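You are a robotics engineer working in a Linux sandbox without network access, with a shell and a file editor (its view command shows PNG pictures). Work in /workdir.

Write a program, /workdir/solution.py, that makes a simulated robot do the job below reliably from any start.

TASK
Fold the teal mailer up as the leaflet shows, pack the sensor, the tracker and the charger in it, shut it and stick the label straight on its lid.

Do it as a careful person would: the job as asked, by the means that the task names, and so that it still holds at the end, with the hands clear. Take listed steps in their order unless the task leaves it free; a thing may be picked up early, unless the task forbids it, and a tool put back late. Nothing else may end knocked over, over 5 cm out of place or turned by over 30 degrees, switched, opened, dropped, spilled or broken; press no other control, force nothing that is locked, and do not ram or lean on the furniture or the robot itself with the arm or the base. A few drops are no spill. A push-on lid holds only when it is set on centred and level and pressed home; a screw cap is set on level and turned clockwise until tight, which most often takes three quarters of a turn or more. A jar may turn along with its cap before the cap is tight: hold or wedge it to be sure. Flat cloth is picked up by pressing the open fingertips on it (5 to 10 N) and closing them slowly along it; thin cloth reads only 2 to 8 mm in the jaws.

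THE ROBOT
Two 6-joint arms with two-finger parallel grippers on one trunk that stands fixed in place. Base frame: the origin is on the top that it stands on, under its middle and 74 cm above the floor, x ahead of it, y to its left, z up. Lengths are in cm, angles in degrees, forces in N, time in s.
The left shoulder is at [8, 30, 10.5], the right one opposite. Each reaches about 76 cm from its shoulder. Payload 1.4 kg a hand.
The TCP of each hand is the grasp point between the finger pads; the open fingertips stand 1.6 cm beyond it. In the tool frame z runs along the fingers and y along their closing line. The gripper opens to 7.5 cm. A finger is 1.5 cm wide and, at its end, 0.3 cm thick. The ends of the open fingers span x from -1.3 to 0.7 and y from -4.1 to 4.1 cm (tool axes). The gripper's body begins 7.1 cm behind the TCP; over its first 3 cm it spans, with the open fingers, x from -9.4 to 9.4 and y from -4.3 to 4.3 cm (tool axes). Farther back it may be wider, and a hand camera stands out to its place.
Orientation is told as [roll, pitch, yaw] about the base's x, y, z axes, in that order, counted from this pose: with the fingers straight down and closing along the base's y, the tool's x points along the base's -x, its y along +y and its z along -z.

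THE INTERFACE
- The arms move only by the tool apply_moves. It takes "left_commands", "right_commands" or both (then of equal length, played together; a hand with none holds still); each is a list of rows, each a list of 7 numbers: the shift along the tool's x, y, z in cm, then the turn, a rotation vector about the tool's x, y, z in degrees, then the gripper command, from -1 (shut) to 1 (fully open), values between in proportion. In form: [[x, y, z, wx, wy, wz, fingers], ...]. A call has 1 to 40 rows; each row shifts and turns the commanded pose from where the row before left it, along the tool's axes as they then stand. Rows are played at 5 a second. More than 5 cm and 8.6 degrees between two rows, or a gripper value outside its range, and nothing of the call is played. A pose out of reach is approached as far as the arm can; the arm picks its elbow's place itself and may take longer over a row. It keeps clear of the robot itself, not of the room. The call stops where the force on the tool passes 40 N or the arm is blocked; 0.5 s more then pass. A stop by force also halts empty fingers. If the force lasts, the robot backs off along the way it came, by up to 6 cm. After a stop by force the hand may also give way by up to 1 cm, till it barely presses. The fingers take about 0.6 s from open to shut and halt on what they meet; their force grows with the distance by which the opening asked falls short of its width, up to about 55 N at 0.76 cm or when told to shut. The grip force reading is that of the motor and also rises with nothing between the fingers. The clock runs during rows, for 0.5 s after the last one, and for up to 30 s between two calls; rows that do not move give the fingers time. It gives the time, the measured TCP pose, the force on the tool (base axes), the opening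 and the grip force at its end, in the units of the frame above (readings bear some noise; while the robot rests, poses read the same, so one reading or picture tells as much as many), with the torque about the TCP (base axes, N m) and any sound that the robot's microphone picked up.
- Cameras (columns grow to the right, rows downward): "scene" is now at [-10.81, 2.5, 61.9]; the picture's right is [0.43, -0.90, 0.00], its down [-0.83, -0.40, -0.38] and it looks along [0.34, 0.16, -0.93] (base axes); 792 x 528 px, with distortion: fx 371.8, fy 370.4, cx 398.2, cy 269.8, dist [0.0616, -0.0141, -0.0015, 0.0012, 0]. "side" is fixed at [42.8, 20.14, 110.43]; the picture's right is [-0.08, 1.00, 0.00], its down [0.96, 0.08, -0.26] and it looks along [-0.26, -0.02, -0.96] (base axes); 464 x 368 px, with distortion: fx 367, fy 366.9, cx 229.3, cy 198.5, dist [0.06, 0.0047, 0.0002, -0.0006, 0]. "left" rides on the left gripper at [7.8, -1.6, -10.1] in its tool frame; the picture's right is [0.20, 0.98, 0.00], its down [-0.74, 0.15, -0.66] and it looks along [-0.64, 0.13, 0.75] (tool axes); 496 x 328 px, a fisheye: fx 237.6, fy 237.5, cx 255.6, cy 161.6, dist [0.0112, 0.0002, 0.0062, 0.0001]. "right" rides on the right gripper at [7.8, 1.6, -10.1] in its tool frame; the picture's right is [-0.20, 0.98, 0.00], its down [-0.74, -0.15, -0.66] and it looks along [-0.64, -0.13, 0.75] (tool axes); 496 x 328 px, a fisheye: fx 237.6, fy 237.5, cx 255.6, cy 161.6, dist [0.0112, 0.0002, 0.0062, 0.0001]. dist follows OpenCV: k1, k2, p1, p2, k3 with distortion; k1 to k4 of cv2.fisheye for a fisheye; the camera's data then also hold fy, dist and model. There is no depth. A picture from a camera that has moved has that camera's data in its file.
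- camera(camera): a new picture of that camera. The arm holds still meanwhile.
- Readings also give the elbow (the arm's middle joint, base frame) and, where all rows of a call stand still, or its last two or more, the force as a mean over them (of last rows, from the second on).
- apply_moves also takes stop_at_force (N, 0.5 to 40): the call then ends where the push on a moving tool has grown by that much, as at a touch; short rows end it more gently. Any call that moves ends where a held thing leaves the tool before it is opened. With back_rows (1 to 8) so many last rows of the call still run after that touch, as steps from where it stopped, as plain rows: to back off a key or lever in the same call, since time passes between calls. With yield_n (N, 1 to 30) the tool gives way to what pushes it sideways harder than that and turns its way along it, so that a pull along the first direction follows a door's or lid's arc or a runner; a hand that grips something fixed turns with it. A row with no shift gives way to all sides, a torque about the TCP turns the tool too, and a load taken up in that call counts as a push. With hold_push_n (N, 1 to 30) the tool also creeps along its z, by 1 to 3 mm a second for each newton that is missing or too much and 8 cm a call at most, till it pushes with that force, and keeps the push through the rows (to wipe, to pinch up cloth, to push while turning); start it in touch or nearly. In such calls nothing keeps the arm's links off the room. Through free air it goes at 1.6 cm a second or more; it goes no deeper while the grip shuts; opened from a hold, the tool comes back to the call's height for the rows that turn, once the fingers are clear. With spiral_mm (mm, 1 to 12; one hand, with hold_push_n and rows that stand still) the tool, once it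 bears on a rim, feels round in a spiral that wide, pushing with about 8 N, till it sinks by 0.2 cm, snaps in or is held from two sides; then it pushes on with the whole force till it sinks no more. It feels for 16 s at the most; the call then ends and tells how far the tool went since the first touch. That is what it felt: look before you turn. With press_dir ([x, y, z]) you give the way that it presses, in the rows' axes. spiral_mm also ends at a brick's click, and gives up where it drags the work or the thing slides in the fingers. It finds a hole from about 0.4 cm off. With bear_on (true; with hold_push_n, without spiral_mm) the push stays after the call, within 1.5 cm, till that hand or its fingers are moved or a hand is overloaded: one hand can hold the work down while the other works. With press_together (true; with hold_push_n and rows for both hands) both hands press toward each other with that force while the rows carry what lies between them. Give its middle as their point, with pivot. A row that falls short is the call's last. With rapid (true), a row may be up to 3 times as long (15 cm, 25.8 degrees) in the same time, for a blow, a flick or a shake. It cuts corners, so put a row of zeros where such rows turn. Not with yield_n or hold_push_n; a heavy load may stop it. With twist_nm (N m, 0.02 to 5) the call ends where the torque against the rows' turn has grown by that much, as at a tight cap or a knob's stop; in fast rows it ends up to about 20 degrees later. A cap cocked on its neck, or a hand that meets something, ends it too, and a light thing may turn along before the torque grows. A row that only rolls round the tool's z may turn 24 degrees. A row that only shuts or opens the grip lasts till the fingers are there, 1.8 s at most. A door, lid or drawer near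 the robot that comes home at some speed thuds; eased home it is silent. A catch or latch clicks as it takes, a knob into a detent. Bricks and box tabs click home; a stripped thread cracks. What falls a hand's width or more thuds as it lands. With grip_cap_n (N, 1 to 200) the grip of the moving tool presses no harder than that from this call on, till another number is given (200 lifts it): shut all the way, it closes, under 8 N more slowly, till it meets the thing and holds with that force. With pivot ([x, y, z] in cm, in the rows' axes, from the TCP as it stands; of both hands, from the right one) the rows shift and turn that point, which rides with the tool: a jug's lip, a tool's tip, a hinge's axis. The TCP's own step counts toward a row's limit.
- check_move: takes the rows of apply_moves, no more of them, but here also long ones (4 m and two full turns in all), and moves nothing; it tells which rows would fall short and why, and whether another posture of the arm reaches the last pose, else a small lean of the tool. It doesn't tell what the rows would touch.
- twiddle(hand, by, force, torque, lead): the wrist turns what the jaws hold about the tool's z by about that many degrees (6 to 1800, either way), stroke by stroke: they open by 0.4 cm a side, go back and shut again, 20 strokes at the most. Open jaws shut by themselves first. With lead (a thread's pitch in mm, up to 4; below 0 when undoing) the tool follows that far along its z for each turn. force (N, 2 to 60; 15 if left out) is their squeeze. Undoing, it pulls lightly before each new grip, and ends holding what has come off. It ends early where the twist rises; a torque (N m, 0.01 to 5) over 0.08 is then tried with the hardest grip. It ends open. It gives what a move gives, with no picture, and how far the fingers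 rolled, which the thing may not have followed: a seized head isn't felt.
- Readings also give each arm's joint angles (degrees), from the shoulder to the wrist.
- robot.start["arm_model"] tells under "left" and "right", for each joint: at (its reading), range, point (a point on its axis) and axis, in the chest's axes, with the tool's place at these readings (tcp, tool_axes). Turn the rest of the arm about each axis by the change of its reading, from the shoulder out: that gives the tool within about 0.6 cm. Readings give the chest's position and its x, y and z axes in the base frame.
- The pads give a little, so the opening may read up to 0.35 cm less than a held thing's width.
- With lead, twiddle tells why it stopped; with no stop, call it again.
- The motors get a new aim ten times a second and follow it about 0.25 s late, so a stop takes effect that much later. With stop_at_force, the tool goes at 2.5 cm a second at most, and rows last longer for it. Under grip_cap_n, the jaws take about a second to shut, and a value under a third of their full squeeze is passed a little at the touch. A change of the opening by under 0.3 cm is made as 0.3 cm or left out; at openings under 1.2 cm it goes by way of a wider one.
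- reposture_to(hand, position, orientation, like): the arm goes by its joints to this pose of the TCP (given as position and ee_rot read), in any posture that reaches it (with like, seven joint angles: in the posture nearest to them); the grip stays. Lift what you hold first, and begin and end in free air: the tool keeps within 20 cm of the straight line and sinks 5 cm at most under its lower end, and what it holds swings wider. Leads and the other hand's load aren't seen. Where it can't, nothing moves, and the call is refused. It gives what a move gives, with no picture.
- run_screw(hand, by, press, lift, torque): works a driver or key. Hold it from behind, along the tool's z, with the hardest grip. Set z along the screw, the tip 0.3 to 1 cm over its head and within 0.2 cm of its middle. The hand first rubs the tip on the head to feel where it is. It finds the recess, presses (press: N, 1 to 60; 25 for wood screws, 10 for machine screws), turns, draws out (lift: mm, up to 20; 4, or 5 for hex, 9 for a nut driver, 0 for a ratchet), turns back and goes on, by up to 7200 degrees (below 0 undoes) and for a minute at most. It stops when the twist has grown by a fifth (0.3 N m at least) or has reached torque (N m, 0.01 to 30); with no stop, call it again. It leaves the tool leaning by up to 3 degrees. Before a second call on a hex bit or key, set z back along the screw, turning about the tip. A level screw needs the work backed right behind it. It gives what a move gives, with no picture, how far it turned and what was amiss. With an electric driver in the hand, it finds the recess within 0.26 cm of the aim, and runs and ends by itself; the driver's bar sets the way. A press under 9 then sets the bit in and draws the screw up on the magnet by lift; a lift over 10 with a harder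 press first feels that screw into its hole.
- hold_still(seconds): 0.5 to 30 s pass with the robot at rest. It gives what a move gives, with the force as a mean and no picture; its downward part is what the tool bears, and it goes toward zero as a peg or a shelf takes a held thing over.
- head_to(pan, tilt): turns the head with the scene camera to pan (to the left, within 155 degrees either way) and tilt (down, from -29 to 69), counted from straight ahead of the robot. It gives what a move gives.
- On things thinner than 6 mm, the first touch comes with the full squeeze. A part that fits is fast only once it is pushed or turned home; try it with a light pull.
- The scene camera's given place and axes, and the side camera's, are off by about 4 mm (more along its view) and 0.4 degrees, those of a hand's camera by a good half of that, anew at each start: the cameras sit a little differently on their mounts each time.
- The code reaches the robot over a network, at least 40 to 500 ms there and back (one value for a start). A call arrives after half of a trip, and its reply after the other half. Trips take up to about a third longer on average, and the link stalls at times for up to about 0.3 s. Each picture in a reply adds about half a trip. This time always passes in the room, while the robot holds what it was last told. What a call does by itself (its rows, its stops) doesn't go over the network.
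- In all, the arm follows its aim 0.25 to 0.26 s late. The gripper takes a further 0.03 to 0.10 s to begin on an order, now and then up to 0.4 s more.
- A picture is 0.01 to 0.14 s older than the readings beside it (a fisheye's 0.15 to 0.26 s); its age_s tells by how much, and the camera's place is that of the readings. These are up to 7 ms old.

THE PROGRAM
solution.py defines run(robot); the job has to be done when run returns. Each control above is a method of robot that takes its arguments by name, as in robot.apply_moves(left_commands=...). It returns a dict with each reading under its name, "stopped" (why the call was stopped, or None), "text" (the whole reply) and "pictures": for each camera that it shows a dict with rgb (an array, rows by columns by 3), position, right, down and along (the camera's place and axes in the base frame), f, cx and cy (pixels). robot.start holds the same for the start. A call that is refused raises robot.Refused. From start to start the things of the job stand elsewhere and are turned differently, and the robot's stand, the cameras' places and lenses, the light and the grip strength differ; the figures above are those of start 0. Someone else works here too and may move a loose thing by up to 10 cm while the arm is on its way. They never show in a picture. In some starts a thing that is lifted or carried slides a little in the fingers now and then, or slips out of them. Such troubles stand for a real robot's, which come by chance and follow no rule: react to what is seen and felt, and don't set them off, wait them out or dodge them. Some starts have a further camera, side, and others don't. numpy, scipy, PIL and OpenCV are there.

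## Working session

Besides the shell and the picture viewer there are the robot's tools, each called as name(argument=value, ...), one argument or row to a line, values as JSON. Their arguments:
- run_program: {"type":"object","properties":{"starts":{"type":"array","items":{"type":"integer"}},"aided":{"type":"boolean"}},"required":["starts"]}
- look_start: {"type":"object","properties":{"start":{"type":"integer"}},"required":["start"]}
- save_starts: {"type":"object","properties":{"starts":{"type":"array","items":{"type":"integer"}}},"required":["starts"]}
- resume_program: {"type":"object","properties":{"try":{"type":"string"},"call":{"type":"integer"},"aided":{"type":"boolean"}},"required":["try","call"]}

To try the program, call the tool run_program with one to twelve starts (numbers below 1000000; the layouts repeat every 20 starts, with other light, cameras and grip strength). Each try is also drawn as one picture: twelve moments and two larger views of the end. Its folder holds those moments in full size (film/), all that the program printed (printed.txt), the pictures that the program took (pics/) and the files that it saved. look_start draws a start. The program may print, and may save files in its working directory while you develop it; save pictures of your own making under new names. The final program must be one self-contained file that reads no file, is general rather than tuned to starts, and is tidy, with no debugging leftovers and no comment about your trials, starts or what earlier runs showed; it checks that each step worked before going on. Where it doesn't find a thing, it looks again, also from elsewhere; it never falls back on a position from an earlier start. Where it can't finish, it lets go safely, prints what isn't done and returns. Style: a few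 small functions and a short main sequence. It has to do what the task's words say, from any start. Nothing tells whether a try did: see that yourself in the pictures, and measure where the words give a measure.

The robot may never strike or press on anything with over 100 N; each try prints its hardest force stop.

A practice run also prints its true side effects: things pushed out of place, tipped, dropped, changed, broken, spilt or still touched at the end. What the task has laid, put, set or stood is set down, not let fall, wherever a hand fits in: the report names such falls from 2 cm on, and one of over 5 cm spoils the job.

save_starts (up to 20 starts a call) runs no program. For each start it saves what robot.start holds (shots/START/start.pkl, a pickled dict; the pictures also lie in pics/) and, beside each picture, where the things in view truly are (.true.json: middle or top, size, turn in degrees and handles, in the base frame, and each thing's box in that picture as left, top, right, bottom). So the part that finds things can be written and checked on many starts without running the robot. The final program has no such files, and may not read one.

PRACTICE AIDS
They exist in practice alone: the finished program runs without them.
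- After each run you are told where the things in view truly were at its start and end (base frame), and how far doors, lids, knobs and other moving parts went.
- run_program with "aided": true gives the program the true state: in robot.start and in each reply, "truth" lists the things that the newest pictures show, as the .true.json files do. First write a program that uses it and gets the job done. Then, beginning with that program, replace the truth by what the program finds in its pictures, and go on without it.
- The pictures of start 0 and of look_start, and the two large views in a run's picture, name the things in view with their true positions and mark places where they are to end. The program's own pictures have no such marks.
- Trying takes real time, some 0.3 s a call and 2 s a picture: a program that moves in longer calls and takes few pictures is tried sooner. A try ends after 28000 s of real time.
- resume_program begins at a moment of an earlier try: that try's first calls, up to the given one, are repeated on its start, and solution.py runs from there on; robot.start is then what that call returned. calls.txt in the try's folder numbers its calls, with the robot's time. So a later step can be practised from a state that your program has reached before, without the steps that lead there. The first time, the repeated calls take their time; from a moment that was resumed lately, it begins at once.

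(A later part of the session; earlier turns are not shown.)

```bash
cd /workdir/dev; cat lid.py pack.py label.py main.py
```

```text
from steps import *


def on_lid(opened, s, v, d=0.0):
    """A point s from the hinge and d under the lid, which stands open by that angle."""
    return np.array([-5.65, v, 6.45]) + s * way(0, -opened) + d * way(0, 90 - opened)


def fold_wing(job, side):
    """Hold the box by its front wall and crease one of the lid's wings."""
    place_box(job, 6, 0, -45 * side)
    box, (worker, holder), opened = job.box.on(side), job.arms[::side], 90 - job.folds["lid"]

    def grip(angle):
        along, out = way(0, -opened), turn(way(0, -opened), -angle) @ Y
        return box.aim(on_lid(opened, 6.0, 8.65) + 3.3 * out, pointing(-along - 0.8 * out, -out))

    start = job.folds.get(("wing", side), 0)
    pinch(job, holder, box.aim((5.65, -4.5, 4.0), hand(90, 48)), 4, 6 * Z)
    pinch(job, worker, grip(start), 6 if start < 30 else 3.5, -5 * grip(start).R[:, 2])
    job.folds["wing", side] = 90
    crease(job, worker, grip, (start, 152, 92))
    loose = grip(92).but(gap=2.5)
    job.move({worker: [loose, loose, loose.but(by=box.axes @ (3.5 * way(0, 90 - opened)) - 2.5 * loose.R[:, 2])]})
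    job.lift(holder, gap=4, by=6)


def fold_tuck(job):
    """Crease the tuck flap at the lid's end."""
    place_box(job, 6, 0, -45)
    box, arm, opened, start = job.box, job.right, 90 - job.folds["lid"], job.folds.get("tuck", 0)

    def grip(angle):
        out = way(0, angle - opened)
        return box.aim(on_lid(opened, 11.05, 3) + 3.6 * out, pointing(Y - out, -Y))

    pinch(job, arm, grip(start), 5, box.axes @ (5 * way(0, start - opened)))
    job.folds["tuck"] = 72
    crease(job, arm, grip, (start, 135, 80))
    loose = grip(80).but(gap=2.5)
    job.move({arm: [loose, loose, loose.but(by=box.axes @ (5 * way(0, 80 - opened)))]})


def fold_flaps(job):
    for side in (-1, 1):
        job.insist(lambda: fold_wing(job, side), lambda: job.folds["wing", side] > 80, "a wing of the lid does not stay in")
        job.captive.add(("wing", side))
    job.insist(lambda: fold_tuck(job), lambda: job.folds["tuck"] > 58, "the tuck flap does not stay bent")


def close_lid(job):
    """Roll the lid down with one hand while the other keeps the tuck flap bent in behind the front wall."""
    box, (pusher, guide), start = job.box, job.arms, 90 - job.folds["lid"]

    def on_top(opened, push=0.0, ahead=0.0):
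        R = pointing(way(0, np.interp(opened, [30, 100], [50, 25])), -Z)
        return box.aim(on_lid(opened, 8.8, -1, -0.25), R, 6, push * way(0, 90 - opened) + ahead * X)

    def on_tuck(opened, fold, push=0.0, r=3.8, off=0.3):
        out, face = way(0, fold - opened), way(0, fold - opened - 90)
        return box.aim(on_lid(opened, 11.05, 0) + r * out + off * face, pointing(way(90 - box.yaw, 18), -Y), force=-push * face)

    if start > 20:
        hold = box.aim((4.7, -3, 6.6), pointing(way(90 - box.yaw, 20), -Y))
        job.hover({guide: hold.but(by=5 * Z), pusher: on_top(start).but(by=box.axes @ (-4 * way(0, 90 - start)))})
        job.move({guide: [hold.but(by=1.5 * Z), hold, hold.but(force=-10 * Z)]}, 8)
        job.move({pusher: [on_top(start)] + [on_top(opened, 2.5) for opened in (115, 95, 78, 62, 50) if opened < start] + [on_top(42, 2.5, -1)]}, 8)
        local(job, box, guide, pusher); truth(job)  # DEV
        job.move({guide: [hold, hold.but(by=0.6 * Z), hold.but(by=box.axes @ (6, 0, 1)), on_tuck(42, 80, off=3)]}, 10)
        for opened, fold, r, push in ((42, 85, 3.8, 0.5), (42, 103, 3.8, 2.5), (42, 120, 3.8, 4), (35, 120, 3.7, 4), (28, 118, 3.4, 4), (20, 112, 2.8, 4)):
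            job.move({pusher: on_top(opened, 3, 0.5 * push - 1), guide: on_tuck(opened, fold, push, r)}, 4)
        local(job, box, guide, pusher); truth(job)  # DEV
        job.move({guide: [guide.aim.but(force=(0, 0, 0)), on_tuck(20, 100, r=2, off=5)], pusher: on_top(18, 3, -1)})
    else:
        job.hover({pusher: on_top(start).but(by=4 * Z)})
    job.folds.update({"lid": 90, "tuck": 90})
    job.move({pusher: [on_top(8, 4), on_top(0, 6), on_top(0, 12)]}, 5, rest=2)
    local(job, box, pusher); truth(job)  # DEV
    job.wait(CREEP)
    job.lift(pusher)


def shut(job):
    job.insist(lambda: close_lid(job), lambda: job.folds["lid"] > 84 and job.folds["tuck"] > 78, "the lid does not stay shut")
    job.folds.update({"lid": 90, "tuck": 90})
    job.captive.update(("lid", "tuck"))
from lid import *

SLOTS = {"sensor": 5.2, "charger": -5.2, "tracker": 0.0}


def holding(job, name):
    if abs(job.right.gap - SIZES[name][1]) > 0.8:
        raise Stuck(f"the {name} is not in the fingers")


def come_over(job, name, thing, grasp):
    """Bring the hand over a thing and, after a closer look from it, down to just above; tells the aim on the thing."""
    arm = job.right
    job.travel({arm: thing.aim(*grasp).but(by=7 * Z, gap=OPEN)}, rest=2)
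    closer = find_thing(name, job.plan((thing.x, thing.y), 16, SIZES[name][2], arm))
    job.compare_thing(name, closer, arm)  # DEV
    if closer:
        closer = Frame(closer.x, closer.y, thing.yaw + wrapped(closer.yaw - thing.yaw, 180))
        if closer.differs(thing, 2, 15):
            raise Stuck(f"the {name} has been moved")
    aim = (closer or thing).aim(*grasp)
    job.move({arm: aim.but(by=2.5 * Z)}, 10, rest=1)
    job.settle([arm])
    if np.linalg.norm((arm.pose()[0] - aim.p)[:2]) > 0.8:
        raise Stuck(f"the hand does not get over the {name}")
    return aim


def take(job, name, thing, grasp):
    arm, aim = job.right, come_over(job, name, thing, grasp)
    job.move({arm: [aim, aim, aim.but(gap=0)]}, 8, rest=4)
    show(job, arm, tag=name)  # DEV
    job.lift(arm, by=5)
    holding(job, name)


def set_down(job, name, aim, opening):
    arm = job.right
    job.move({arm: aim.but(by=1.5 * Z)}, 10, rest=1)
    job.settle([arm])
    job.move({arm: [aim, aim.but(force=-3 * Z)]}, 5, rest=1)
    show(job, arm, tag='down')  # DEV
    holding(job, name)
    loose = aim.but(gap=arm.gap + opening)
    job.move({arm: [loose] * 3 + [loose.but(by=-3 * aim.R[:, 2]), loose.but(by=5 * Z - 3 * aim.R[:, 2])]})


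def reachable_grasp(job, name, thing, tilts, room):
    """The first grasp across a thing's width, told in its frame, that the right hand has room for."""
    for tilt in tilts:
        for heading in (0, 180):
            grasp = (0, 0, 0.5), hand(heading, tilt), SIZES[name][1] + 2.4
            aim = thing.aim(*grasp)
            if job.right.reaches([aim, aim.but(by=7 * Z)], room) and job.allows(job.right, aim):
                return grasp
    return None


def draw_out(job, name, thing):
    """Slide a thing that lies too near the mast or the arm's foot toward the open table beside the mailer."""
    shift = (23, min(-12, surface(job.box, job.folds)[:, 1].min() - 5), 0) - thing.at((0, 0, 0))
    shift *= min(1, 15 / np.linalg.norm(shift))
    presses = [((0, 0, SIZES[name][2]), hand(heading, tilt)) for heading in range(0, 360, 15) for tilt in (-15, 15)]
    press = max(presses, key=lambda press: min(job.right.room(thing.aim(*press).but(by=by)) for by in (0, 7 * Z, shift)))
    drag(job, job.right, come_over(job, name, thing, press), shift)


def parking(job, name):
    return {"sensor": Frame(job.edge - 12.7, -32, -80), "tracker": Frame(job.edge - 4.2, -35, 0), "charger": Frame(job.edge - 4.2, -28, 0)}[name]


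def park(job, name):
    """Put a thing by, beyond the sweep of the blank and where it is easy to take again."""
    thing = job.find(name)
    grasp = reachable_grasp(job, name, thing, (20, 10, 0, -10, -20), 3)
    if grasp is None:
        draw_out(job, name, thing)
        return
    down, _ = first_reached(job.right, ([aim, aim.but(by=5 * Z)] for by in (0, 180, 15, -15, 165, 195)
                                        for aim in [parking(job, name).aim((0, 0, 0.5), turn(Z, by) @ grasp[1])]))
    take(job, name, thing, grasp)
    job.travel({job.right: down.but(by=5 * Z)})
    holding(job, name)
    set_down(job, name, down, 1.6)


def clear_table(job):
    for name in ("sensor", "tracker", "charger"):
        job.insist(lambda: park(job, name), lambda: not job.find(name).differs(parking(job, name), 2.5, 180), f"the {name} lies in the way", tries=7)


def put_in(job, name):
    arm, thing = job.right, job.find(name)
    grasp = reachable_grasp(job, name, thing, (20, 10, 30), 0.7)
    if grasp is None:
        park(job, name)
        raise Stuck(f"the {name} had to be turned first")
    take(job, name, thing, grasp)
    job.lift(arm, by=4)
    job.look()
    down = job.box.aim((-0.4, SLOTS[name], 0.8), hand(180, 20, -2.3 * SLOTS[name]))
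    job.travel({arm: down.but(by=9 * Z - 2 * down.R[:, 2] * (1, 1, 0))})
    holding(job, name)
    job.move({arm: down.but(by=-4 * down.R[:, 2])})
    set_down(job, name, down, 0.8)
    job.lift(arm, by=3)


def left_out(job, name):
    thing = find_thing(name, job.plan((17, -8), 38, SIZES[name][2]))
    job.compare_thing(name, thing, None)  # DEV
    return thing and (np.abs(job.box.local(thing.at((0, 0, 0)))) > (5.65, 9.8, 1)).any()


def pack(job):
    """Turn the box so that the label will go on easily, and lay the three things in it side by side."""
    (_, skew, _), _ = choose_grip(job.left, find_label(job))
    place_box(job, 8, -6, -55 - max(skew, 0))
    for name in SLOTS:
        job.insist(lambda: put_in(job, name), lambda: not left_out(job, name), f"the {name} is not in the mailer", tries=5)
from pack import *

LID_TOP = 6.45


def label_axes(slope, skew, twist=0.0):
    """Hand axes in the label's frame for a pinch that bends its end up by slope and sideways by twist."""
    return spin(np.radians([twist, -slope, 0])) @ pointing(way(180 + skew, 0), -way(90 + skew, 0))


def find_label(job):
    """The label on its feeder, with u toward the end that juts out."""
    label = job.find("label")
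    label = Frame(label.x, label.y, wrapped(label.yaw, 180))
    job.feeder = np.array([label.at((u, v, z)) for u in np.linspace(-10, 1.8, 7) for v in np.linspace(-6, 6, 7) for z in (2, 5, 7.5)])
    return label


def scoop(label, slope, skew, twist):
    """Aims that bring one finger under the label's jutting end, bend that up and close on it."""
    R, wide = label_axes(slope, skew, twist), max(3.8, (0.7 + 1.4 * np.sin(np.radians(slope))) / np.cos(np.radians(slope)))

    def lifted(share, gap):
        tip = (1.6, -skew / 60, 7.5) + 2.65 * way(0, -share * slope) - 1.4 * way(0, -slope)
        return label.aim(tip, R, gap, finger=-Z)

    under = lifted(0, wide)
    return [under.but(by=label.axes @ (1.5, 0, 1)), under.but(by=label.axes @ (1, 0, -0.2)), under,
            lifted(0.35, 0.79 * wide), lifted(0.7, 2), lifted(1, 1), lifted(1, 0)]


def choose_grip(arm, label):
    """The flattest and straightest pinch that the arm reaches, and its path up to where the label hangs free."""
    grips = [(slope, skew, twist) for slope in range(15, 71, 5) for skew in range(-45, 31, 15) for twist in (0, 10, -10)]
    for slope, skew, twist in sorted(grips, key=lambda grip: grip[0] + 0.5 * abs(grip[1]) + 3 * abs(grip[2])):
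        path = scoop(label, slope, skew, twist)
        if arm.reaches(path[::2], 0.4) and arm.posture(path[2])[0][4] < np.radians(163):
            with suppress(Stuck):
                return (slope, skew, twist), path + first_reached(arm, (
                    [label.aim((u, -skew / 60, 13.5), label_axes(steep, skew + by, twist))]
                    for u in (3, 5, 7, 10) for by in (0, -15, -30, -50) for steep in (slope + 10, 50, 60, 40)), 0.4)
    raise Stuck("the label is out of reach")


def take_label(job):
    """Peel the label off and show it to the head camera; tells the pinch's skew and the label's frame about the fingertips."""
    arm, seen = job.left, find_label(job)
    (slope, skew, twist), path = choose_grip(arm, seen); print(slope, skew, twist)  # DEV
    (_, skew, _), path = choose_grip(arm, seen)
    job.travel({arm: path[0]})
    job.move({arm: path[1]}, rest=1)
    job.settle([arm])
    job.move({arm: path[2:7]}, 2, rest=4)
    local(job, seen, arm)  # DEV
    job.move({arm: path[7]}, 4)
    shown = Frame(job.edge - 3, job.box.y + 5, job.box.yaw + 180)
    job.travel({arm: shown.aim((0, 0, 16), label_axes(30, skew))}, rest=2)
    plan = job.plan((shown.x + 3, shown.y), 14, 13)
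    plan.hide_dark()
    held = find_held_label(plan, arm.pose()[0], shown.yaw, 30)
    job.compare_held(plan, shown)  # DEV
    if held is None:
        raise Stuck("the label is not in the fingers")
    askew = held[2] - shown.yaw
    return skew, (held[0], held[1], askew if abs(askew) > 4 else 0)


def lay_label(job):
    """Touch the label's far end down, roll the rest on, and hold it with the other hand while the fingers slide off."""
    (arm, presser), (skew, (behind, aside, askew)) = job.arms, take_label(job)
    goal = Frame(*job.box.at((0, 1.8, 0))[:2], job.box.yaw + 180)

    def lay(chord, above=0.0):
        return goal.aim((-4.25, -aside, LID_TOP + above) + (8.5 - behind) * way(0, -chord), turn(Z, -askew) @ label_axes(30, skew))

    job.move({arm: lay(50, 1.5)}, 10, rest=1)
    job.settle([arm])
    job.move({arm: [lay(chord) for chord in (50, 42, 36, 29, 22, 15, 8)]}, 4, rest=1)
    press = goal.aim((-2, 0, LID_TOP), hand(-20, 40), 3)
    job.travel({presser: press.but(by=4 * Z)})
    job.move({presser: [press, press.but(force=-6 * Z)]}, 6, rest=1)
    local(job, goal, arm, presser)  # DEV
    job.move({arm: arm.aim.but(gap=0.8)}, rest=2)
    job.move({arm: arm.aim.but(by=goal.axes @ (3.5, 0, 0))}, 3, rest=1)
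    job.lift(arm)
    job.lift(presser, by=4)


def label_on_lid(job):
    label = find_thing("label", job.plan((job.box.x, job.box.y), 16, LID_TOP))
    job.compare_thing("label", label, None)  # DEV
    return label


def stick_label(job):
    """Lay the label on the lid and dab it down from its middle to both ends."""
    job.insist(lambda: lay_label(job), lambda: label_on_lid(job), "the label is not on the lid")
    arm, label = job.right, label_on_lid(job)
    label = Frame(label.x, label.y, job.box.yaw + wrapped(label.yaw - job.box.yaw, 180))
    dabs = [label.aim((u, 0, LID_TOP), hand(180, 15), 3) for u in (0, 1.2, 2.4, 3.6, -1.2, -2.4, -3.6)]
    job.travel({arm: dabs[0].but(by=3 * Z)})
    for dab in dabs:
        above, pressed = dab.but(by=1.2 * Z), dab.but(force=-7 * Z)
        job.move({arm: [above, above, dab, pressed, pressed, pressed, pressed]}, 6)
        local(job, label, arm)  # DEV
        job.move({arm: [dab, above]}, 6)
    job.lift(arm, by=4)
    job.aside()
    job.look()
    label = label_on_lid(job)
    if not label or abs(wrapped(label.yaw - job.box.yaw, 180)) > 7:
        raise Stuck("the label does not lie straight on the lid")
from label import *

STEPS = [(survey, "finding the mailer"), (clear_table, "making room"), (raise_walls, "raising the front and back walls"),
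         (fold_ears, "turning the ears in"), (roll_sides, "locking the side walls"), (fold_flaps, "creasing the lid's flaps"),
         (pack, "packing the sensor, the tracker and the charger"), (shut, "shutting the lid"), (stick_label, "sticking the label on")]


def run(robot):
    job = Job(robot)
    for done, (step, _) in enumerate(STEPS):
        try:
            step(job)
        except (Stuck, robot.Refused) as why:
            print(f"Stopped: {why}. Not done: {'; '.join(what for _, what in STEPS[done:])}.")
            with suppress(Stuck, robot.Refused):
                job.let_go()
                job.aside()
            return
    print("The mailer is folded, packed, shut and labelled.")
```

```bash
cd /workdir/dev; cat harness.py pr.sh build.sh ed.py off.py
```

```text
import os, pickle, time, builtins, traceback
np.set_printoptions(precision=2, suppress=True, linewidth=220)
TRUE = {}
def print(*a, **k):
    with open('log.txt', 'a') as f: builtins.print(*a, **k, file=f)


USUAL = ('text', 'clock', 'chest position', 'chest axes', 'head pan, tilt', 'pictures', 'truth')


class Counting:
    """Dev only: counts the calls, and keeps the truth and readings beside each picture."""
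    def __init__(s, robot, n=0): s.robot, s.n, s.start, s.Refused, s.log, s.last, s.shot = robot, n, robot.start, robot.Refused, [], robot.start, {}
    def __getattr__(s, name):
        def call(**k):
            s.n += 1
            if name == 'apply_moves' and BREAK and s.n >= BREAK[0] and len(next(iter(k.values()))) > 12:
                BREAK.pop(0); s.robot.apply_moves(**{a: b[:len(b) // 2] for a, b in k.items()}); raise s.Refused('fake')
            r = getattr(s.robot, name)(**k)
            if 'truth' in r: TRUE.update({t['name']: t for t in r['truth']})
            if name == 'camera':
                s.shot = {t['name']: t for t in r.get('truth', [])}
                s.log.append((s.n, k['camera'], r.get('truth'), s.last.get('left_joint angles'), s.last.get('right_joint angles')))
            elif name != 'check_move':
                s.last = r
                odd = [f'{k[:26]}: {str(v)[:90]}' for k, v in r.items() if k not in USUAL and not k.startswith(('left_', 'right_')) and 'allow' not in k and not k.startswith('stopped in') and v]
                if odd: print('     !', s.n, r['clock'], *odd)
            return r
        return call


def show(job, *arms, tag=''):
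    for a in arms:
        p, R = a.pose()
        print('   ', job.robot.n, job.robot.last['clock'], tag, a.name[0], 'aim', a.aim.p.round(1), 'err', (p - a.aim.p).round(1), np.degrees(turn_of(R @ a.aim.R.T)).round(), 'F', a.force.round(), 'w', a.gap)


def local(job, box, *arms):
    for a in arms:
        at = lambda p: box.local(p).round(1)
        p, R = a.pose()
        print('   ', job.robot.n, job.robot.last['clock'], a.name[0], 'aim', at(a.aim.p), 'is', at(p), 'rot', round(np.degrees(np.linalg.norm(turn_of(R @ a.aim.R.T)))), 'F', (box.axes.T @ a.force).round(), 'w', a.gap)


NAMES = {'outer': 'outer wall', 'top': 'wall top', 'inner': 'inner wall', 'wing': 'lid wing', 'front': 'front wall', 'back': 'back wall', 'tuck': 'tuck flap'}
def true_name(k): return 'teal mailer ' + (NAMES.get(k, k) if isinstance(k, str) else ('right ' if k[1] > 0 else 'left ') + NAMES.get(k[0], k[0]))
def true_folds(T): return {k: T[true_name(k)]['now'] for k in PANELS if true_name(k) in T}
def short(k): return k[:5] if isinstance(k, str) else k[0].replace('front ear', 'fe').replace('back ear', 'be') + '+-'[k[1] < 0]
def true_box(): t = TRUE['teal mailer']; return np.array([*t['centre'][:2], wrapped(t['yaw'] - 90)])


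def truth(job, tag=''):
    if not TRUE: return
    job.robot.camera(camera='side' if job.has_side else 'scene')
    t = job.robot.shot.get('teal mailer')
    print('    T', job.robot.n, tag, t and f"box {true_box().round(1)} z {t['centre'][2]} tilt {t['tilt']}",
          *[f'{short(k)} {v:.0f}' for k, v in true_folds(job.robot.shot).items() if abs(v) > 1.5 and (k not in job.captive or abs(v - 90) > 6)])


def compare(job, found, plan, loose):
    out = ['  L' if loose else '  l', job.robot.n, job.robot.last['clock'], getattr(plan, 'dbg', [None])[0]]
    if found:
        x = np.array([found[0].x, found[0].y, found[0].yaw]); out.append(x.round(1))
    if 'teal mailer' in TRUE:
        T, now, t = true_folds(TRUE), true_folds(job.robot.shot), true_box()
        out += ['err', np.r_[x[:2] - t[:2], wrapped(x[2] - t[2])].round(1)] if found else ['NOT FOUND', t]
        if TRUE['teal mailer']['tilt'] > 2: out.append(f"tilt {TRUE['teal mailer']['tilt']}")
        if found and loose:
            out += [f"{short(k)} {found[1][k]:.0f}/{T.get(k, np.nan):.0f}{'' if k in now else '?'}" for k in loose]
            out += [f"({short(k)} {job.folds.get(k, 0):.0f}/{v:.0f})" for k, v in now.items() if k not in loose and abs(v - job.folds.get(k, 0)) > 6]
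    elif found: out += [f"{short(k)} {found[1][k]:.0f}" for k in loose]
    print(*out)
    if hasattr(plan, 'dbg'):
        cv2.imwrite(f'fit_{job.robot.n:04}.jpg', np.hstack([plan.rgb[..., ::-1], np.dstack([plan.heed * 60, plan.dbg[1] * 255, plan.dbg[2] * 255])]).clip(0, 255).astype(np.uint8))


def compare_thing(job, name, thing, arm):
    out = ['  F', job.robot.n, name, arm.name if arm else 'scene', thing and np.array([thing.x, thing.y, thing.yaw]).round(1)]
    if name in TRUE:
        t = TRUE[name]; yaw = t['yaw'] - 90 * (name == 'label')
        out += ['err', np.r_[thing.x - t['centre'][0], thing.y - t['centre'][1], wrapped(thing.yaw - yaw, 180)].round(1)] if thing else ['true', t['centre'], yaw]
        out += [f"z {t['centre'][2]} tilt {t.get('tilt')}", '' if name in job.robot.shot else 'STALE']
    print(*out)


def compare_held(job, plan, shown):
    out = ['  H', job.robot.n, plan.dbg[0].round(1), round(float(plan.dbg[1]), 1), 'shown', round(shown.yaw)]
    if 'label' in TRUE:
        t = TRUE['label']; out += ['true', (shown.axes.T @ (np.array(t['centre']) - job.left.pose()[0])).round(1), round(wrapped(t['yaw'] - 90 - shown.yaw, 180)), t.get('tilt')]
    print(*out)
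    cv2.imwrite(f'fit_{job.robot.n:04}.jpg', np.hstack([plan.rgb[..., ::-1], np.dstack([plan.heed * 60, plan.dbg[2] * 255, plan.dbg[3] * 255])]).clip(0, 255).astype(np.uint8))


Job.compare, Job.compare_thing, Job.compare_held = compare, compare_thing, compare_held
Job.depth = Job.k = Job.skip = Job.step = 0


def mark(start):
    return (start['clock'], tuple(start['left_joint angles']), tuple(start['right_joint angles']))


class Enough(Exception): pass


def checkpoint(job, step, k, tag):
    job.wait(0.5)
    name = f'ck_{step}_{k}'
    pickle.dump((step, k, job.robot.n, freeze({'TRUE': TRUE, **{a: b for a, b in job.__dict__.items() if a not in ('robot', 'arms')}})), open(name + '.pkl', 'wb'))
    open(name + '.mark', 'w').write(repr(mark(job.robot.last)))
    print(f'== {step}.{k} {tag} call {job.robot.n} t {job.robot.last["clock"]} cpu {time.process_time():.0f}')
    pickle.dump(job.robot.log, open('log.pkl', 'wb'))
    if (step, k) >= LAST: raise Enough


plain_insist = Job.insist
def insist(job, act, done, failure, tries=3):
    top = job.depth == 0 and 'put in place' not in failure
    if top:
        job.k += 1
        if job.k <= job.skip: return
    job.depth += 1
    count = [0]
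    def counted():
        count[0] += 1
        if count[0] > 1: print('  AGAIN', count[0], failure)
        act()
    try: plain_insist(job, counted, done, failure, tries)
    finally: job.depth -= 1
    if top: checkpoint(job, job.step, job.k, failure[:30])
Job.insist = insist


def run(robot):
    state = None
    if robot.start['clock'] > 0:
        import glob
        for path in sorted(glob.glob('/workdir/runs/*/ck_*.mark'), reverse=True):
            if open(path).read() == repr(mark(robot.start)):
                state = pickle.load(open(path[:-5] + '.pkl', 'rb')); print('resumed', path); break
    if state is None:
        robot = Counting(robot); job = Job(robot); done = skip = 0
        job.has_side = 'side' in robot.start['pictures']
    else:
        done, skip, n, fields = state
        robot = Counting(robot, n); job = Job.__new__(Job); job.__dict__.update(thaw(fields)); job.robot = robot
        job.arms = job.left, job.right; TRUE.update(job.__dict__.pop('TRUE', {}))
    try:
        for k, (step, _) in list(enumerate(STEPS))[done:]:
            job.step, job.k, job.depth, job.skip = k, 0, 0, skip if k == done else 0
            step(job)
            if job.k == 0 or k == len(STEPS) - 1: checkpoint(job, k + 1, 0, step.__name__)
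        print('ALL DONE')
    except Enough:
        pass
    except (Stuck, robot.Refused) as why:
        print('STUCK', repr(why), job.robot.n)
        with suppress(Stuck, robot.Refused):
            job.let_go()
            job.aside()
    except Exception:
        print('CRASH', traceback.format_exc())
    finally:
        pickle.dump(robot.log, open('log.pkl', 'wb'))


def freeze(x):
    if isinstance(x, dict): return {k: freeze(v) for k, v in x.items()}
    if isinstance(x, (list, tuple)): return type(x)(freeze(v) for v in x)
    if type(x).__name__ in globals() and hasattr(x, '__dict__'): return {'__class__': type(x).__name__, **freeze(x.__dict__)}
    return x


def thaw(x):
    if isinstance(x, dict):
        x = {k: thaw(v) for k, v in x.items()}
        if '__class__' in x:
            c = globals()[x.pop('__class__')]; o = c.__new__(c); o.__dict__.update(x); return o
        return x
    if isinstance(x, (list, tuple)): return type(x)(thaw(v) for v in x)
    return x


LAST, BREAK = (99, 0), []
#!/bin/bash
# pr.sh run [start] [from-regex] : compact log
for f in /workdir/runs/$1_start${2:-*}/log.txt; do echo "## $f"; sed -n "/${3:-.}/,\$p" $f | grep -v '^  l .*err \[.\{0,1\}0\.[0-4]* .\{0,1\}0\.[0-6]* ' | sed 's/  */ /g; s/\[ /[/g; s/ \]/]/g; s/z 0.9 tilt 0//; s/hand out of reach, a: row [0-9]* //; s/the arm would meet/meet/' | awk '{k=($1=="!")?$4" "$5" "$8:""; if(k!=""&&k==p){c++;next} if(c)print "   (+"c" more)"; c=0; p=k; print}' | cut -c1-${W:-230}; done
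#!/bin/bash
# build.sh [final | extra python line]
cd /workdir/dev
python3 - "$@" <<'PY'
import re, sys
mods = 'core see fold find job steps lid pack label main'.split()
parts = [re.sub(r'^from (%s) import \*\n' % '|'.join(mods), '', open(m + '.py').read(), flags=re.M) for m in mods]
arg = sys.argv[1] if len(sys.argv) > 1 else ''
if arg == 'final':
    parts = [''.join(l for l in p.splitlines(True) if not l.rstrip().endswith('# DEV')) for p in parts]
    text = '\n\n\n'.join(p.strip('\n') for p in parts) + '\n'
else:
    text = '\n\n\n'.join(p.strip('\n') for p in parts) + '\n' + open('harness.py').read() + arg + '\n'
open('../solution.py', 'w').write(text)
PY
cd ..; python3 -B -c "import solution"; wc -l solution.py
def sub(f,a,b,n=1):
    s=open(f).read(); assert s.count(a)>=1,(f,a); open(f,'w').write(s.replace(a,b) if n==0 else s.replace(a,b,n))
import pickle,sys,json,glob
sys.path.insert(0,'/workdir/dev')
from core import *
from fold import *
np.set_printoptions(precision=2,suppress=True,linewidth=200)
ST=pickle.load(open('/workdir/shots/11/start.pkl','rb'))
L,R=Arm(ST,'left'),Arm(ST,'right')
def ik(arm,aim):
    q,e=arm.posture(aim); return np.degrees(q).round().astype(int),round(e,2)
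def things(s):
    T={}
    for f in glob.glob(f'/workdir/shots/{s}/pics/*.true.json'):
        d=json.load(open(f))
        for t in (d if isinstance(d,list) else d.get('things',d.get('truth',[]))): T[t['name']]=t
    return T
```

```bash
cd /workdir; dev/pr.sh 045 19 '== 7.1'; dev/pr.sh 045 14 '== 7.1'; dev/pr.sh 045 2 '== 7.1'
```

```text
## /workdir/runs/045_start19/log.txt
== 7.1 the lid does not stay shut call 462 t 1149.0 cpu 82
 F 463 label scene [8.4 51.7 154.5] err [-0.2 -0.2 -0.5] z 7.5 tilt 0 
20 -15 0
 467 1161.2 l aim [2.8 0.2 7.9] is [2.9 0.5 7.8] rot 1 F [-2. 0. 1.] w 0.0
 H 471 [1.7 -0.4 148. 51.1] 0.1 shown 125 true [56.7 -12. -9.1] 30 0
 476 1190.5 l aim [2.5 0.4 7.4] is [2.5 0.4 7.3] rot 1 F [1. 1. 4.] w 0.0
 476 1190.5 r aim [-2. -0. 6.4] is [-2. 0.6 6.4] rot 2 F [-2. 0. 9.] w 2.99
 F 484 label scene None true [8.6, 51.9, 7.5] -25.0 z 7.5 tilt 0 
 AGAIN 2 the label is not on the lid
 F 485 label scene [8.4 51.7 154.] err [-0.2 -0.2 -1.] z 7.5 tilt 0 
20 -15 0
 489 1225.1 l aim [2.8 0.2 7.9] is [2.8 0.4 7.9] rot 1 F [-2. 1. 2.] w 0.0
 H 493 [1.4 -0.3 148.4 50.5] 0.2 shown 125 true [56.7 -11.9 -9.] 30 1
 498 1254.6 l aim [2.8 0.3 7.4] is [2.8 0.3 7.4] rot 1 F [1. 1. 4.] w 0.0
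 498 1254.6 r aim [-2. -0. 6.4] is [-2. 0.6 6.4] rot 1 F [-1. 2. 8.] w 2.99
 F 505 label scene None true [8.6, 51.9, 7.5] -25.0 z 7.5 tilt 1 
 AGAIN 3 the label is not on the lid
 F 506 label scene [8.4 51.7 154.1] err [-0.2 -0.2 -0.9] z 7.5 tilt 1 
20 -15 0
 510 1285.7 l aim [2.8 0.3 7.9] is [2.7 0.4 7.8] rot 1 F [-1. 2. 2.] w 0.0
 H 514 [1.6 -1.2 148.6 50.5] 0.2 shown 125 true [56.4 -11.9 -8.6] 30 0
 519 1315.6 l aim [2.5 1.2 7.4] is [2.4 1.2 7.4] rot 1 F [-0. -0. 3.] w 0.0
 519 1315.6 r aim [-2. 0. 6.4] is [-2. 0.6 6.4] rot 1 F [-0. 1. 9.] w 2.99
 F 527 label scene None true [8.6, 51.9, 7.5] -25.0 z 7.5 tilt 0 
STUCK Stuck('the label is not on the lid') 527
## /workdir/runs/045_start14/log.txt
== 7.1 the lid does not stay shut call 481 t 998.7 cpu 88
 F 482 label scene [3.8 45. 147.6] err [0.1 -0.2 -0.4] z 7.5 tilt 0 
60 30 10
 486 1013.7 l aim [2.2 -0.5 8.6] is [2. -0.3 9.2] rot 1 F [-0. 3. 7.] w 0.1
 H 490 [1.2 -0.2 99.1 30.5] 1.0 shown 95 true [-2.6 -0.6 -1.8] 10 36
 494 1038.5 l aim [3. 0.2 7.5] is [2.8 -0. 7.6] rot 0 F [-0. 2. 4.] w 0.13
 494 1038.5 r aim [-2. -0. 6.4] is [-2.2 0.6 6.4] rot 1 F [-3. -1. 12.] w 3.0
 F 501 label scene [27.6 -5.6 99.4] err [-0.1 -0.1 -1.6] z 6.4 tilt 2 
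== 8.1 the label is not on the lid call 502 t 1056.0 cpu 92
 F 503 label scene [27.6 -5.6 99.4] err [-0.1 -0.1 -1.6] z 6.4 tilt 2 
 505 1063.2 r aim [0. 0. 6.4] is [0.1 -0.4 6.2] rot 1 F [0. 2. 11.] w 3.0
 507 1066.6 r aim [1.2 -0. 6.4] is [1.3 -0.4 6.2] rot 1 F [-1. -1. 10.] w 3.0
 509 1070.2 r aim [2.4 -0. 6.4] is [2.4 -0.3 6.1] rot 1 F [-0. -1. 10.] w 3.0
 511 1074.0 r aim [3.6 0. 6.4] is [3.6 -0.3 6.] rot 1 F [-1. -2. 8.] w 3.0
 513 1078.0 r aim [-1.2 0. 6.4] is [-1. -0.5 6.3] rot 1 F [0. 1. 11.] w 3.0
 515 1081.8 r aim [-2.4 0. 6.4] is [-2.2 -0.3 6.3] rot 0 F [3. -2. 8.] w 3.0
 517 1085.4 r aim [-3.6 -0. 6.4] is [-3.4 -0.4 6.4] rot 0 F [2. -1. 10.] w 3.0
 F 522 label scene [27.6 -5.6 99.1] err [-0.1 -0.1 -1.9] z 6.4 tilt 2 
== 9.0 stick_label call 523 t 1094.0 cpu 94
ALL DONE
## /workdir/runs/045_start2/log.txt
== 7.1 the lid does not stay shut call 490 t 1173.5 cpu 93
 F 491 label scene None true [11.5, 49.9, 7.5] -28.0 z 7.5 tilt 0 
 F 493 label left [11.1 50.5 151.7] err [-0.4 0.6 -0.3] z 7.5 tilt 0 
25 -15 0
 497 1191.5 l aim [2.7 0.3 8.] is [3. 0.3 8.] rot 1 F [-3. -2. 1.] w 0.04
 H 501 [1.9 -0.8 122.1 33.2] 0.2 shown 125 true [-1.9 -0.4 -1.4] 0 36
 506 1220.3 l aim [2.3 0.8 7.4] is [2.4 0.7 7.] rot 1 F [2. -3. 5.] w 0.04
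 506 1220.3 r aim [-2. -0. 6.4] is [-2.2 0.6 6.5] rot 1 F [-2. -1. 10.] w 3.0
 F 513 label scene [27.7 -5.1 123.8] err [0.3 -0.1 -1.2] z 6.4 tilt 2 
== 8.1 the label is not on the lid call 514 t 1240.3 cpu 97
 F 515 label scene [27.8 -5.1 124.1] err [0.4 -0.1 -0.9] z 6.4 tilt 2 
 517 1249.3 r aim [0. 0. 6.4] is [0.1 -0.6 6.4] rot 1 F [0. -2. 8.] w 3.0
 519 1253.2 r aim [1.2 -0. 6.4] is [1.5 -0.5 6.3] rot 1 F [-2. -3. 8.] w 3.0
 521 1257.5 r aim [2.4 0. 6.4] is [2.6 -0.3 6.2] rot 1 F [-2. -0. 10.] w 3.0
 523 1261.5 r aim [3.6 0. 6.4] is [3.8 -0.6 6.1] rot 2 F [-2. 0. 6.] w 3.0
 525 1266.1 r aim [-1.2 0. 6.4] is [-0.9 -0.3 6.4] rot 1 F [-1. 3. 11.] w 3.0
 527 1270.4 r aim [-2.4 -0. 6.4] is [-1.8 -0.6 6.4] rot 1 F [0. -1. 9.] w 3.0
 529 1274.4 r aim [-3.6 -0. 6.4] is [-3.1 -0.3 6.5] rot 2 F [1. 1. 11.] w 3.0
 F 534 label scene [27.8 -5.1 123.8] err [0.3 -0.1 -1.2] z 6.4 tilt 2 
== 9.0 stick_label call 535 t 1288.3 cpu 99
ALL DONE
```

```bash
cd /workdir; dev/pr.sh 045 16 '== 2.2'; dev/pr.sh 045 9 '== 5.2'
```

```text
## /workdir/runs/045_start16/log.txt
== 2.2 the back wall does not stand call 165 t 374.0 cpu 36
grip right 0 [0. 0.17 -0.98] 6 6
 pinch 0.23
 176 396.6 r aim [37. -0. 3.] err [0.3 0.4 1.] [1. -1. 0.] F [1. -0. 3.] w 0.23
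 L 179 403.1 [1.7] [31.5 0.2 -0.5] err [-0.4 0. -0.5] front 89/88? fe+ -27/-26 fe- -29/-26 back 97/85? lid -62/-46? be+ -34/-35? be- -41/-41?
 pinch 0.2
 186 429.8 l aim [27.3 6.6 4.2] err [0.5 0.1 -0.5] [-0. 0. 2.] F [4. -4. 2.] w 0.2
 T 187 box [32. 0.3 -1.] z 0.2 tilt 0 back 90 lid -47 be+ 155 fe- -26 be- -41
 pinch 0.2
 194 466.0 l aim [35.9 6.5 4.2] err [0.5 0.3 0.5] [-0. 0. -0.] F [-7. 6. 1.] w 0.19
 T 195 box [32.1 0.4 -1.] z 0.4 tilt 2 front 91 back 88 fe+ 158 be+ 93 fe- -26 be- -41
 L 201 491.1 [2.0] [31.8 0.4 -0.9] err [-0.3 -0. 0.1] front 92/91? fe+ 99/95 fe- -28/-26 back 100/88? lid -64/-47? be+ 92/93? be- -43/-41?
== 3.1 an ear does not stay in call 202 t 493.6 cpu 40
 pinch 0.0
Starting this step again: the card is not between the fingers.
 L 212 525.1 [2.8, 3.2, 2.2] [33.2 1.7 -0.6] err [-0.2 -0. -0.6] front 93/91? fe+ 99/94 fe- -28/-26? back 101/88? lid -64/-48? be+ 93/93 be- -44/-44?
 AGAIN 2 an ear does not stay in
grip right 0 [0. 0.17 -0.98] 1 1
 pinch 0.25
 223 547.1 r aim [37. 0. 3.] err [0.3 0.3 1.1] [1. -1. 0.] F [3. 2. 2.] w 0.24
 L 226 553.6 [3.3, 3.6, 3.2, 2.4] [31.4 -0.1 -0.2] err [-0.4 -0.1 -0.2] front 89/89? fe+ 98/94? fe- -29/-26 back 98/87? lid -63/-48? be+ 96/93? be- -41/-44
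 pinch 0.0
Starting this step again: the card is not between the fingers.
 L 236 588.6 [2.9, 35.8, 1.3] [33.1 1.4 0.6] err [-0.3 -0. -0.4] front 90/89? fe+ 98/94 fe- -28/-26? back 93/86? lid -53/-48? be+ 98/93 be- -41/-44?
 AGAIN 3 an ear does not stay in
grip right 0 [0. 0.17 -0.98] 1 1
 pinch 0.26
 247 609.2 r aim [37. 0. 3.] err [0.5 0.4 1.1] [1. -1. -0.] F [4. 2. 2.] w 0.25
 L 250 616.2 [2.0] [31.6 -0.1 -0.6] err [-0.3 -0. -0.6] front 91/90? fe+ 99/94? fe- -29/-26 back 97/87? lid -61/-48? be+ 97/93? be- -42/-43
 pinch 0.0
Starting this step again: the card is not between the fingers.
 L 260 649.0 [3.3, 2.9, 1.6] [33.2 1.1 -0.6] err [-0.2 -0.1 -0.6] front 92/90? fe+ 97/94 fe- -28/-26? back 95/87? lid -55/-48? be+ 96/93 be- -45/-44?
STUCK Stuck('an ear does not stay in') 260
## /workdir/runs/045_start9/log.txt
== 5.2 a wing of the lid does not sta call 398 t 932.4 cpu 69
 ! 399 941.5 stops so far: 1, the hardest at 40 N
   (+4 more)
 pinch 0.2
 ! 405 954.5 stops so far: 1, the hardest at 40 N
 405 954.5 r aim [22.2 9.3 14.3] err [0.2 0. -0.4] [-1. -1. -0.] F [-0. 2. 4.] w 0.2
 T 406 box [26.7 1.4 -43.] z 0.2 tilt 0 lid -41 tuck 130 top+ 79 inner+ 100
 ! 407 966.6 stops so far: 1, the hardest at 40 N
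   (+3 more)
 L 411 975.4 [0.7] [26.3 2.3 -42.5] err [-0.2 0.1 0.5] lid -39/-40 tuck 75/76 (top+ 90/79) (inner+ 90/100)
 ! 412 977.3 stops so far: 1, the hardest at 40 N
== 5.3 the tuck flap does not stay be call 412 t 977.3 cpu 70
 F 413 label scene None true [16.9, 51.1, 7.5] -2.0 z 7.5 tilt 0 
 ! 414 983.6 stops so far: 1, the hardest at 40 N
 F 415 label left None true [16.9, 51.1, 7.5] -2.0 z 7.5 tilt 0 
 ! 416 993.7 stops so far: 1, the hardest at 40 N
   (+1 more)
 F 418 label left None true [16.9, 51.1, 7.5] -2.0 z 7.5 tilt 0 
 ! 419 1001.5 stops so far: 1, the hardest at 40 N
 F 420 label left None true [16.9, 51.1, 7.5] -2.0 z 7.5 tilt 0 
STUCK Stuck('the label is not to be seen') 420
 ! 421 1005.9 stops so far: 1, the hardest at 40 N
```

```bash
cd /workdir; ls runs/045_start16/pics | sed -n 30,70p | tr '\n' ' '; echo; ls runs/045_start9/pics | tail -8 | tr '\n' ' '; echo; ls runs/045_start19/pics | tail -16| tr '\n' ' '; ls runs/045_start19; sed -n 200,215p runs/045_start16/calls.txt | cut -c1-200
```

```text
021_scene.png 023_scene.json 023_scene.png 027_right.json 027_right.png 038_scene.json 038_scene.png 039_scene.json 039_scene.png 043_right.json 043_right.png 062_scene.json 062_scene.png 063_scene.json 063_scene.png 065_scene.json 065_scene.png 069_right.json 069_right.png 087_scene.json 087_scene.png 088_scene.json 088_scene.png 090_scene.json 090_scene.png 092_right.json 092_right.png 102_scene.json 102_scene.png 103_scene.json 103_scene.png 104_scene.json 104_scene.png 107_right.json 107_right.png 124_scene.json 124_scene.png 125_scene.json 125_scene.png 128_scene.json 128_scene.png 
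446_scene.json 446_scene.png 448_left.json 448_left.png 451_left.json 451_left.png 453_left.json 453_left.png 
521_scene.json 521_scene.png 529_scene.json 529_scene.png 540_scene.json 540_scene.png 541_scene.json 541_scene.png 542_scene.json 542_scene.png 550_scene.json 550_scene.png 562_scene.json 562_scene.png 563_scene.json 563_scene.png calls.txt
ck_1_0.mark
ck_1_0.pkl
ck_1_1.mark
ck_1_1.pkl
ck_1_2.mark
ck_1_2.pkl
ck_1_3.mark
ck_1_3.pkl
ck_2_1.mark
ck_2_1.pkl
ck_2_2.mark
ck_2_2.pkl
ck_3_1.mark
ck_3_1.pkl
ck_3_2.mark
ck_3_2.pkl
ck_4_1.mark
ck_4_1.pkl
ck_4_2.mark
ck_4_2.pkl
ck_5_1.mark
ck_5_1.pkl
ck_5_2.mark
ck_5_2.pkl
ck_5_3.mark
ck_5_3.pkl
ck_6_1.mark
ck_6_1.pkl
ck_6_2.mark
ck_6_2.pkl
ck_6_3.mark
ck_6_3.pkl
ck_7_1.mark
ck_7_1.pkl
film
film.png
fit_0016.jpg
fit_0038.jpg
fit_0058.jpg
fit_0071.jpg
fit_0090.jpg
fit_0094.jpg
fit_0098.jpg
fit_0100.jpg
fit_0118.jpg
fit_0121.jpg
fit_0132.jpg
fit_0134.jpg
fit_0153.jpg
fit_0156.jpg
fit_0168.jpg
fit_0170.jpg
fit_0190.jpg
fit_0193.jpg
fit_0213.jpg
fit_0216.jpg
fit_0256.jpg
fit_0259.jpg
fit_0292.jpg
fit_0295.jpg
fit_0305.jpg
fit_0307.jpg
fit_0311.jpg
fit_0321.jpg
fit_0324.jpg
fit_0335.jpg
fit_0337.jpg
fit_0341.jpg
fit_0351.jpg
fit_0354.jpg
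fit_0365.jpg
fit_0369.jpg
fit_0380.jpg
fit_0389.jpg
fit_0398.jpg
fit_0410.jpg
fit_0419.jpg
fit_0430.jpg
fit_0438.jpg
fit_0443.jpg
fit_0461.jpg
fit_0471.jpg
fit_0483.jpg
fit_0493.jpg
fit_0504.jpg
fit_0514.jpg
fit_0526.jpg
log.pkl
log.txt
pics
printed.txt
solution.py
200 491.1 s apply_moves
201 491.5 s camera
202 493.6 s hold_still
203 498.0 s apply_moves
204 498.4 s camera
205 501.0 s apply_moves
206 507.0 s apply_moves
207 508.7 s apply_moves
208 512.6 s apply_moves
209 516.1 s apply_moves
210 518.8 s apply_moves
211 525.1 s apply_moves
212 525.5 s camera
213 532.6 s apply_moves
214 533.0 s camera
215 535.2 s apply_moves
```

```bash
cd /workdir; cat dev/montage.py; python3 - <<'E'
import cv2,numpy as np
a=cv2.imread('runs/045_start9/pics/446_scene.png')
b=[cv2.imread(f'runs/045_start9/pics/{n}_left.png') for n in (448,451,453)]
top=np.hstack([a,np.zeros((528,1488-792,3),np.uint8)])
c=cv2.imread('runs/045_start19/fit_0471.jpg'); c=cv2.resize(c,(560,280)); top[:280,800:1360]=c
cv2.imwrite('/tmp/m.png',np.vstack([top,np.hstack(b)]))
E
```

```text
import sys, cv2, numpy as np
def montage(files, out, cols=3, scale=1.0, crop=None):
    ims=[]
    for f in files:
        im=cv2.imread(f) if isinstance(f,str) else f
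        if crop: im=im[crop[1]:crop[3],crop[0]:crop[2]]
        im=cv2.resize(im,None,fx=scale,fy=scale,interpolation=cv2.INTER_CUBIC if scale>1 else cv2.INTER_AREA)
        if isinstance(f,str): cv2.putText(im,'/'.join(f.split('/')[-3:]).replace('/pics',''),(4,14),0,0.45,(0,255,255),1)
        ims.append(im)
    h=max(i.shape[0] for i in ims); w=max(i.shape[1] for i in ims)
    rows=(len(ims)+cols-1)//cols
    M=np.zeros((rows*h,cols*w,3),np.uint8)
    for k,i in enumerate(ims):
        r,c=divmod(k,cols); M[r*h:r*h+i.shape[0],c*w:c*w+i.shape[1]]=i
    cv2.imwrite(out,M)
if __name__=='__main__':
    montage(sys.argv[4:],sys.argv[1],int(sys.argv[2]),float(sys.argv[3]))
```

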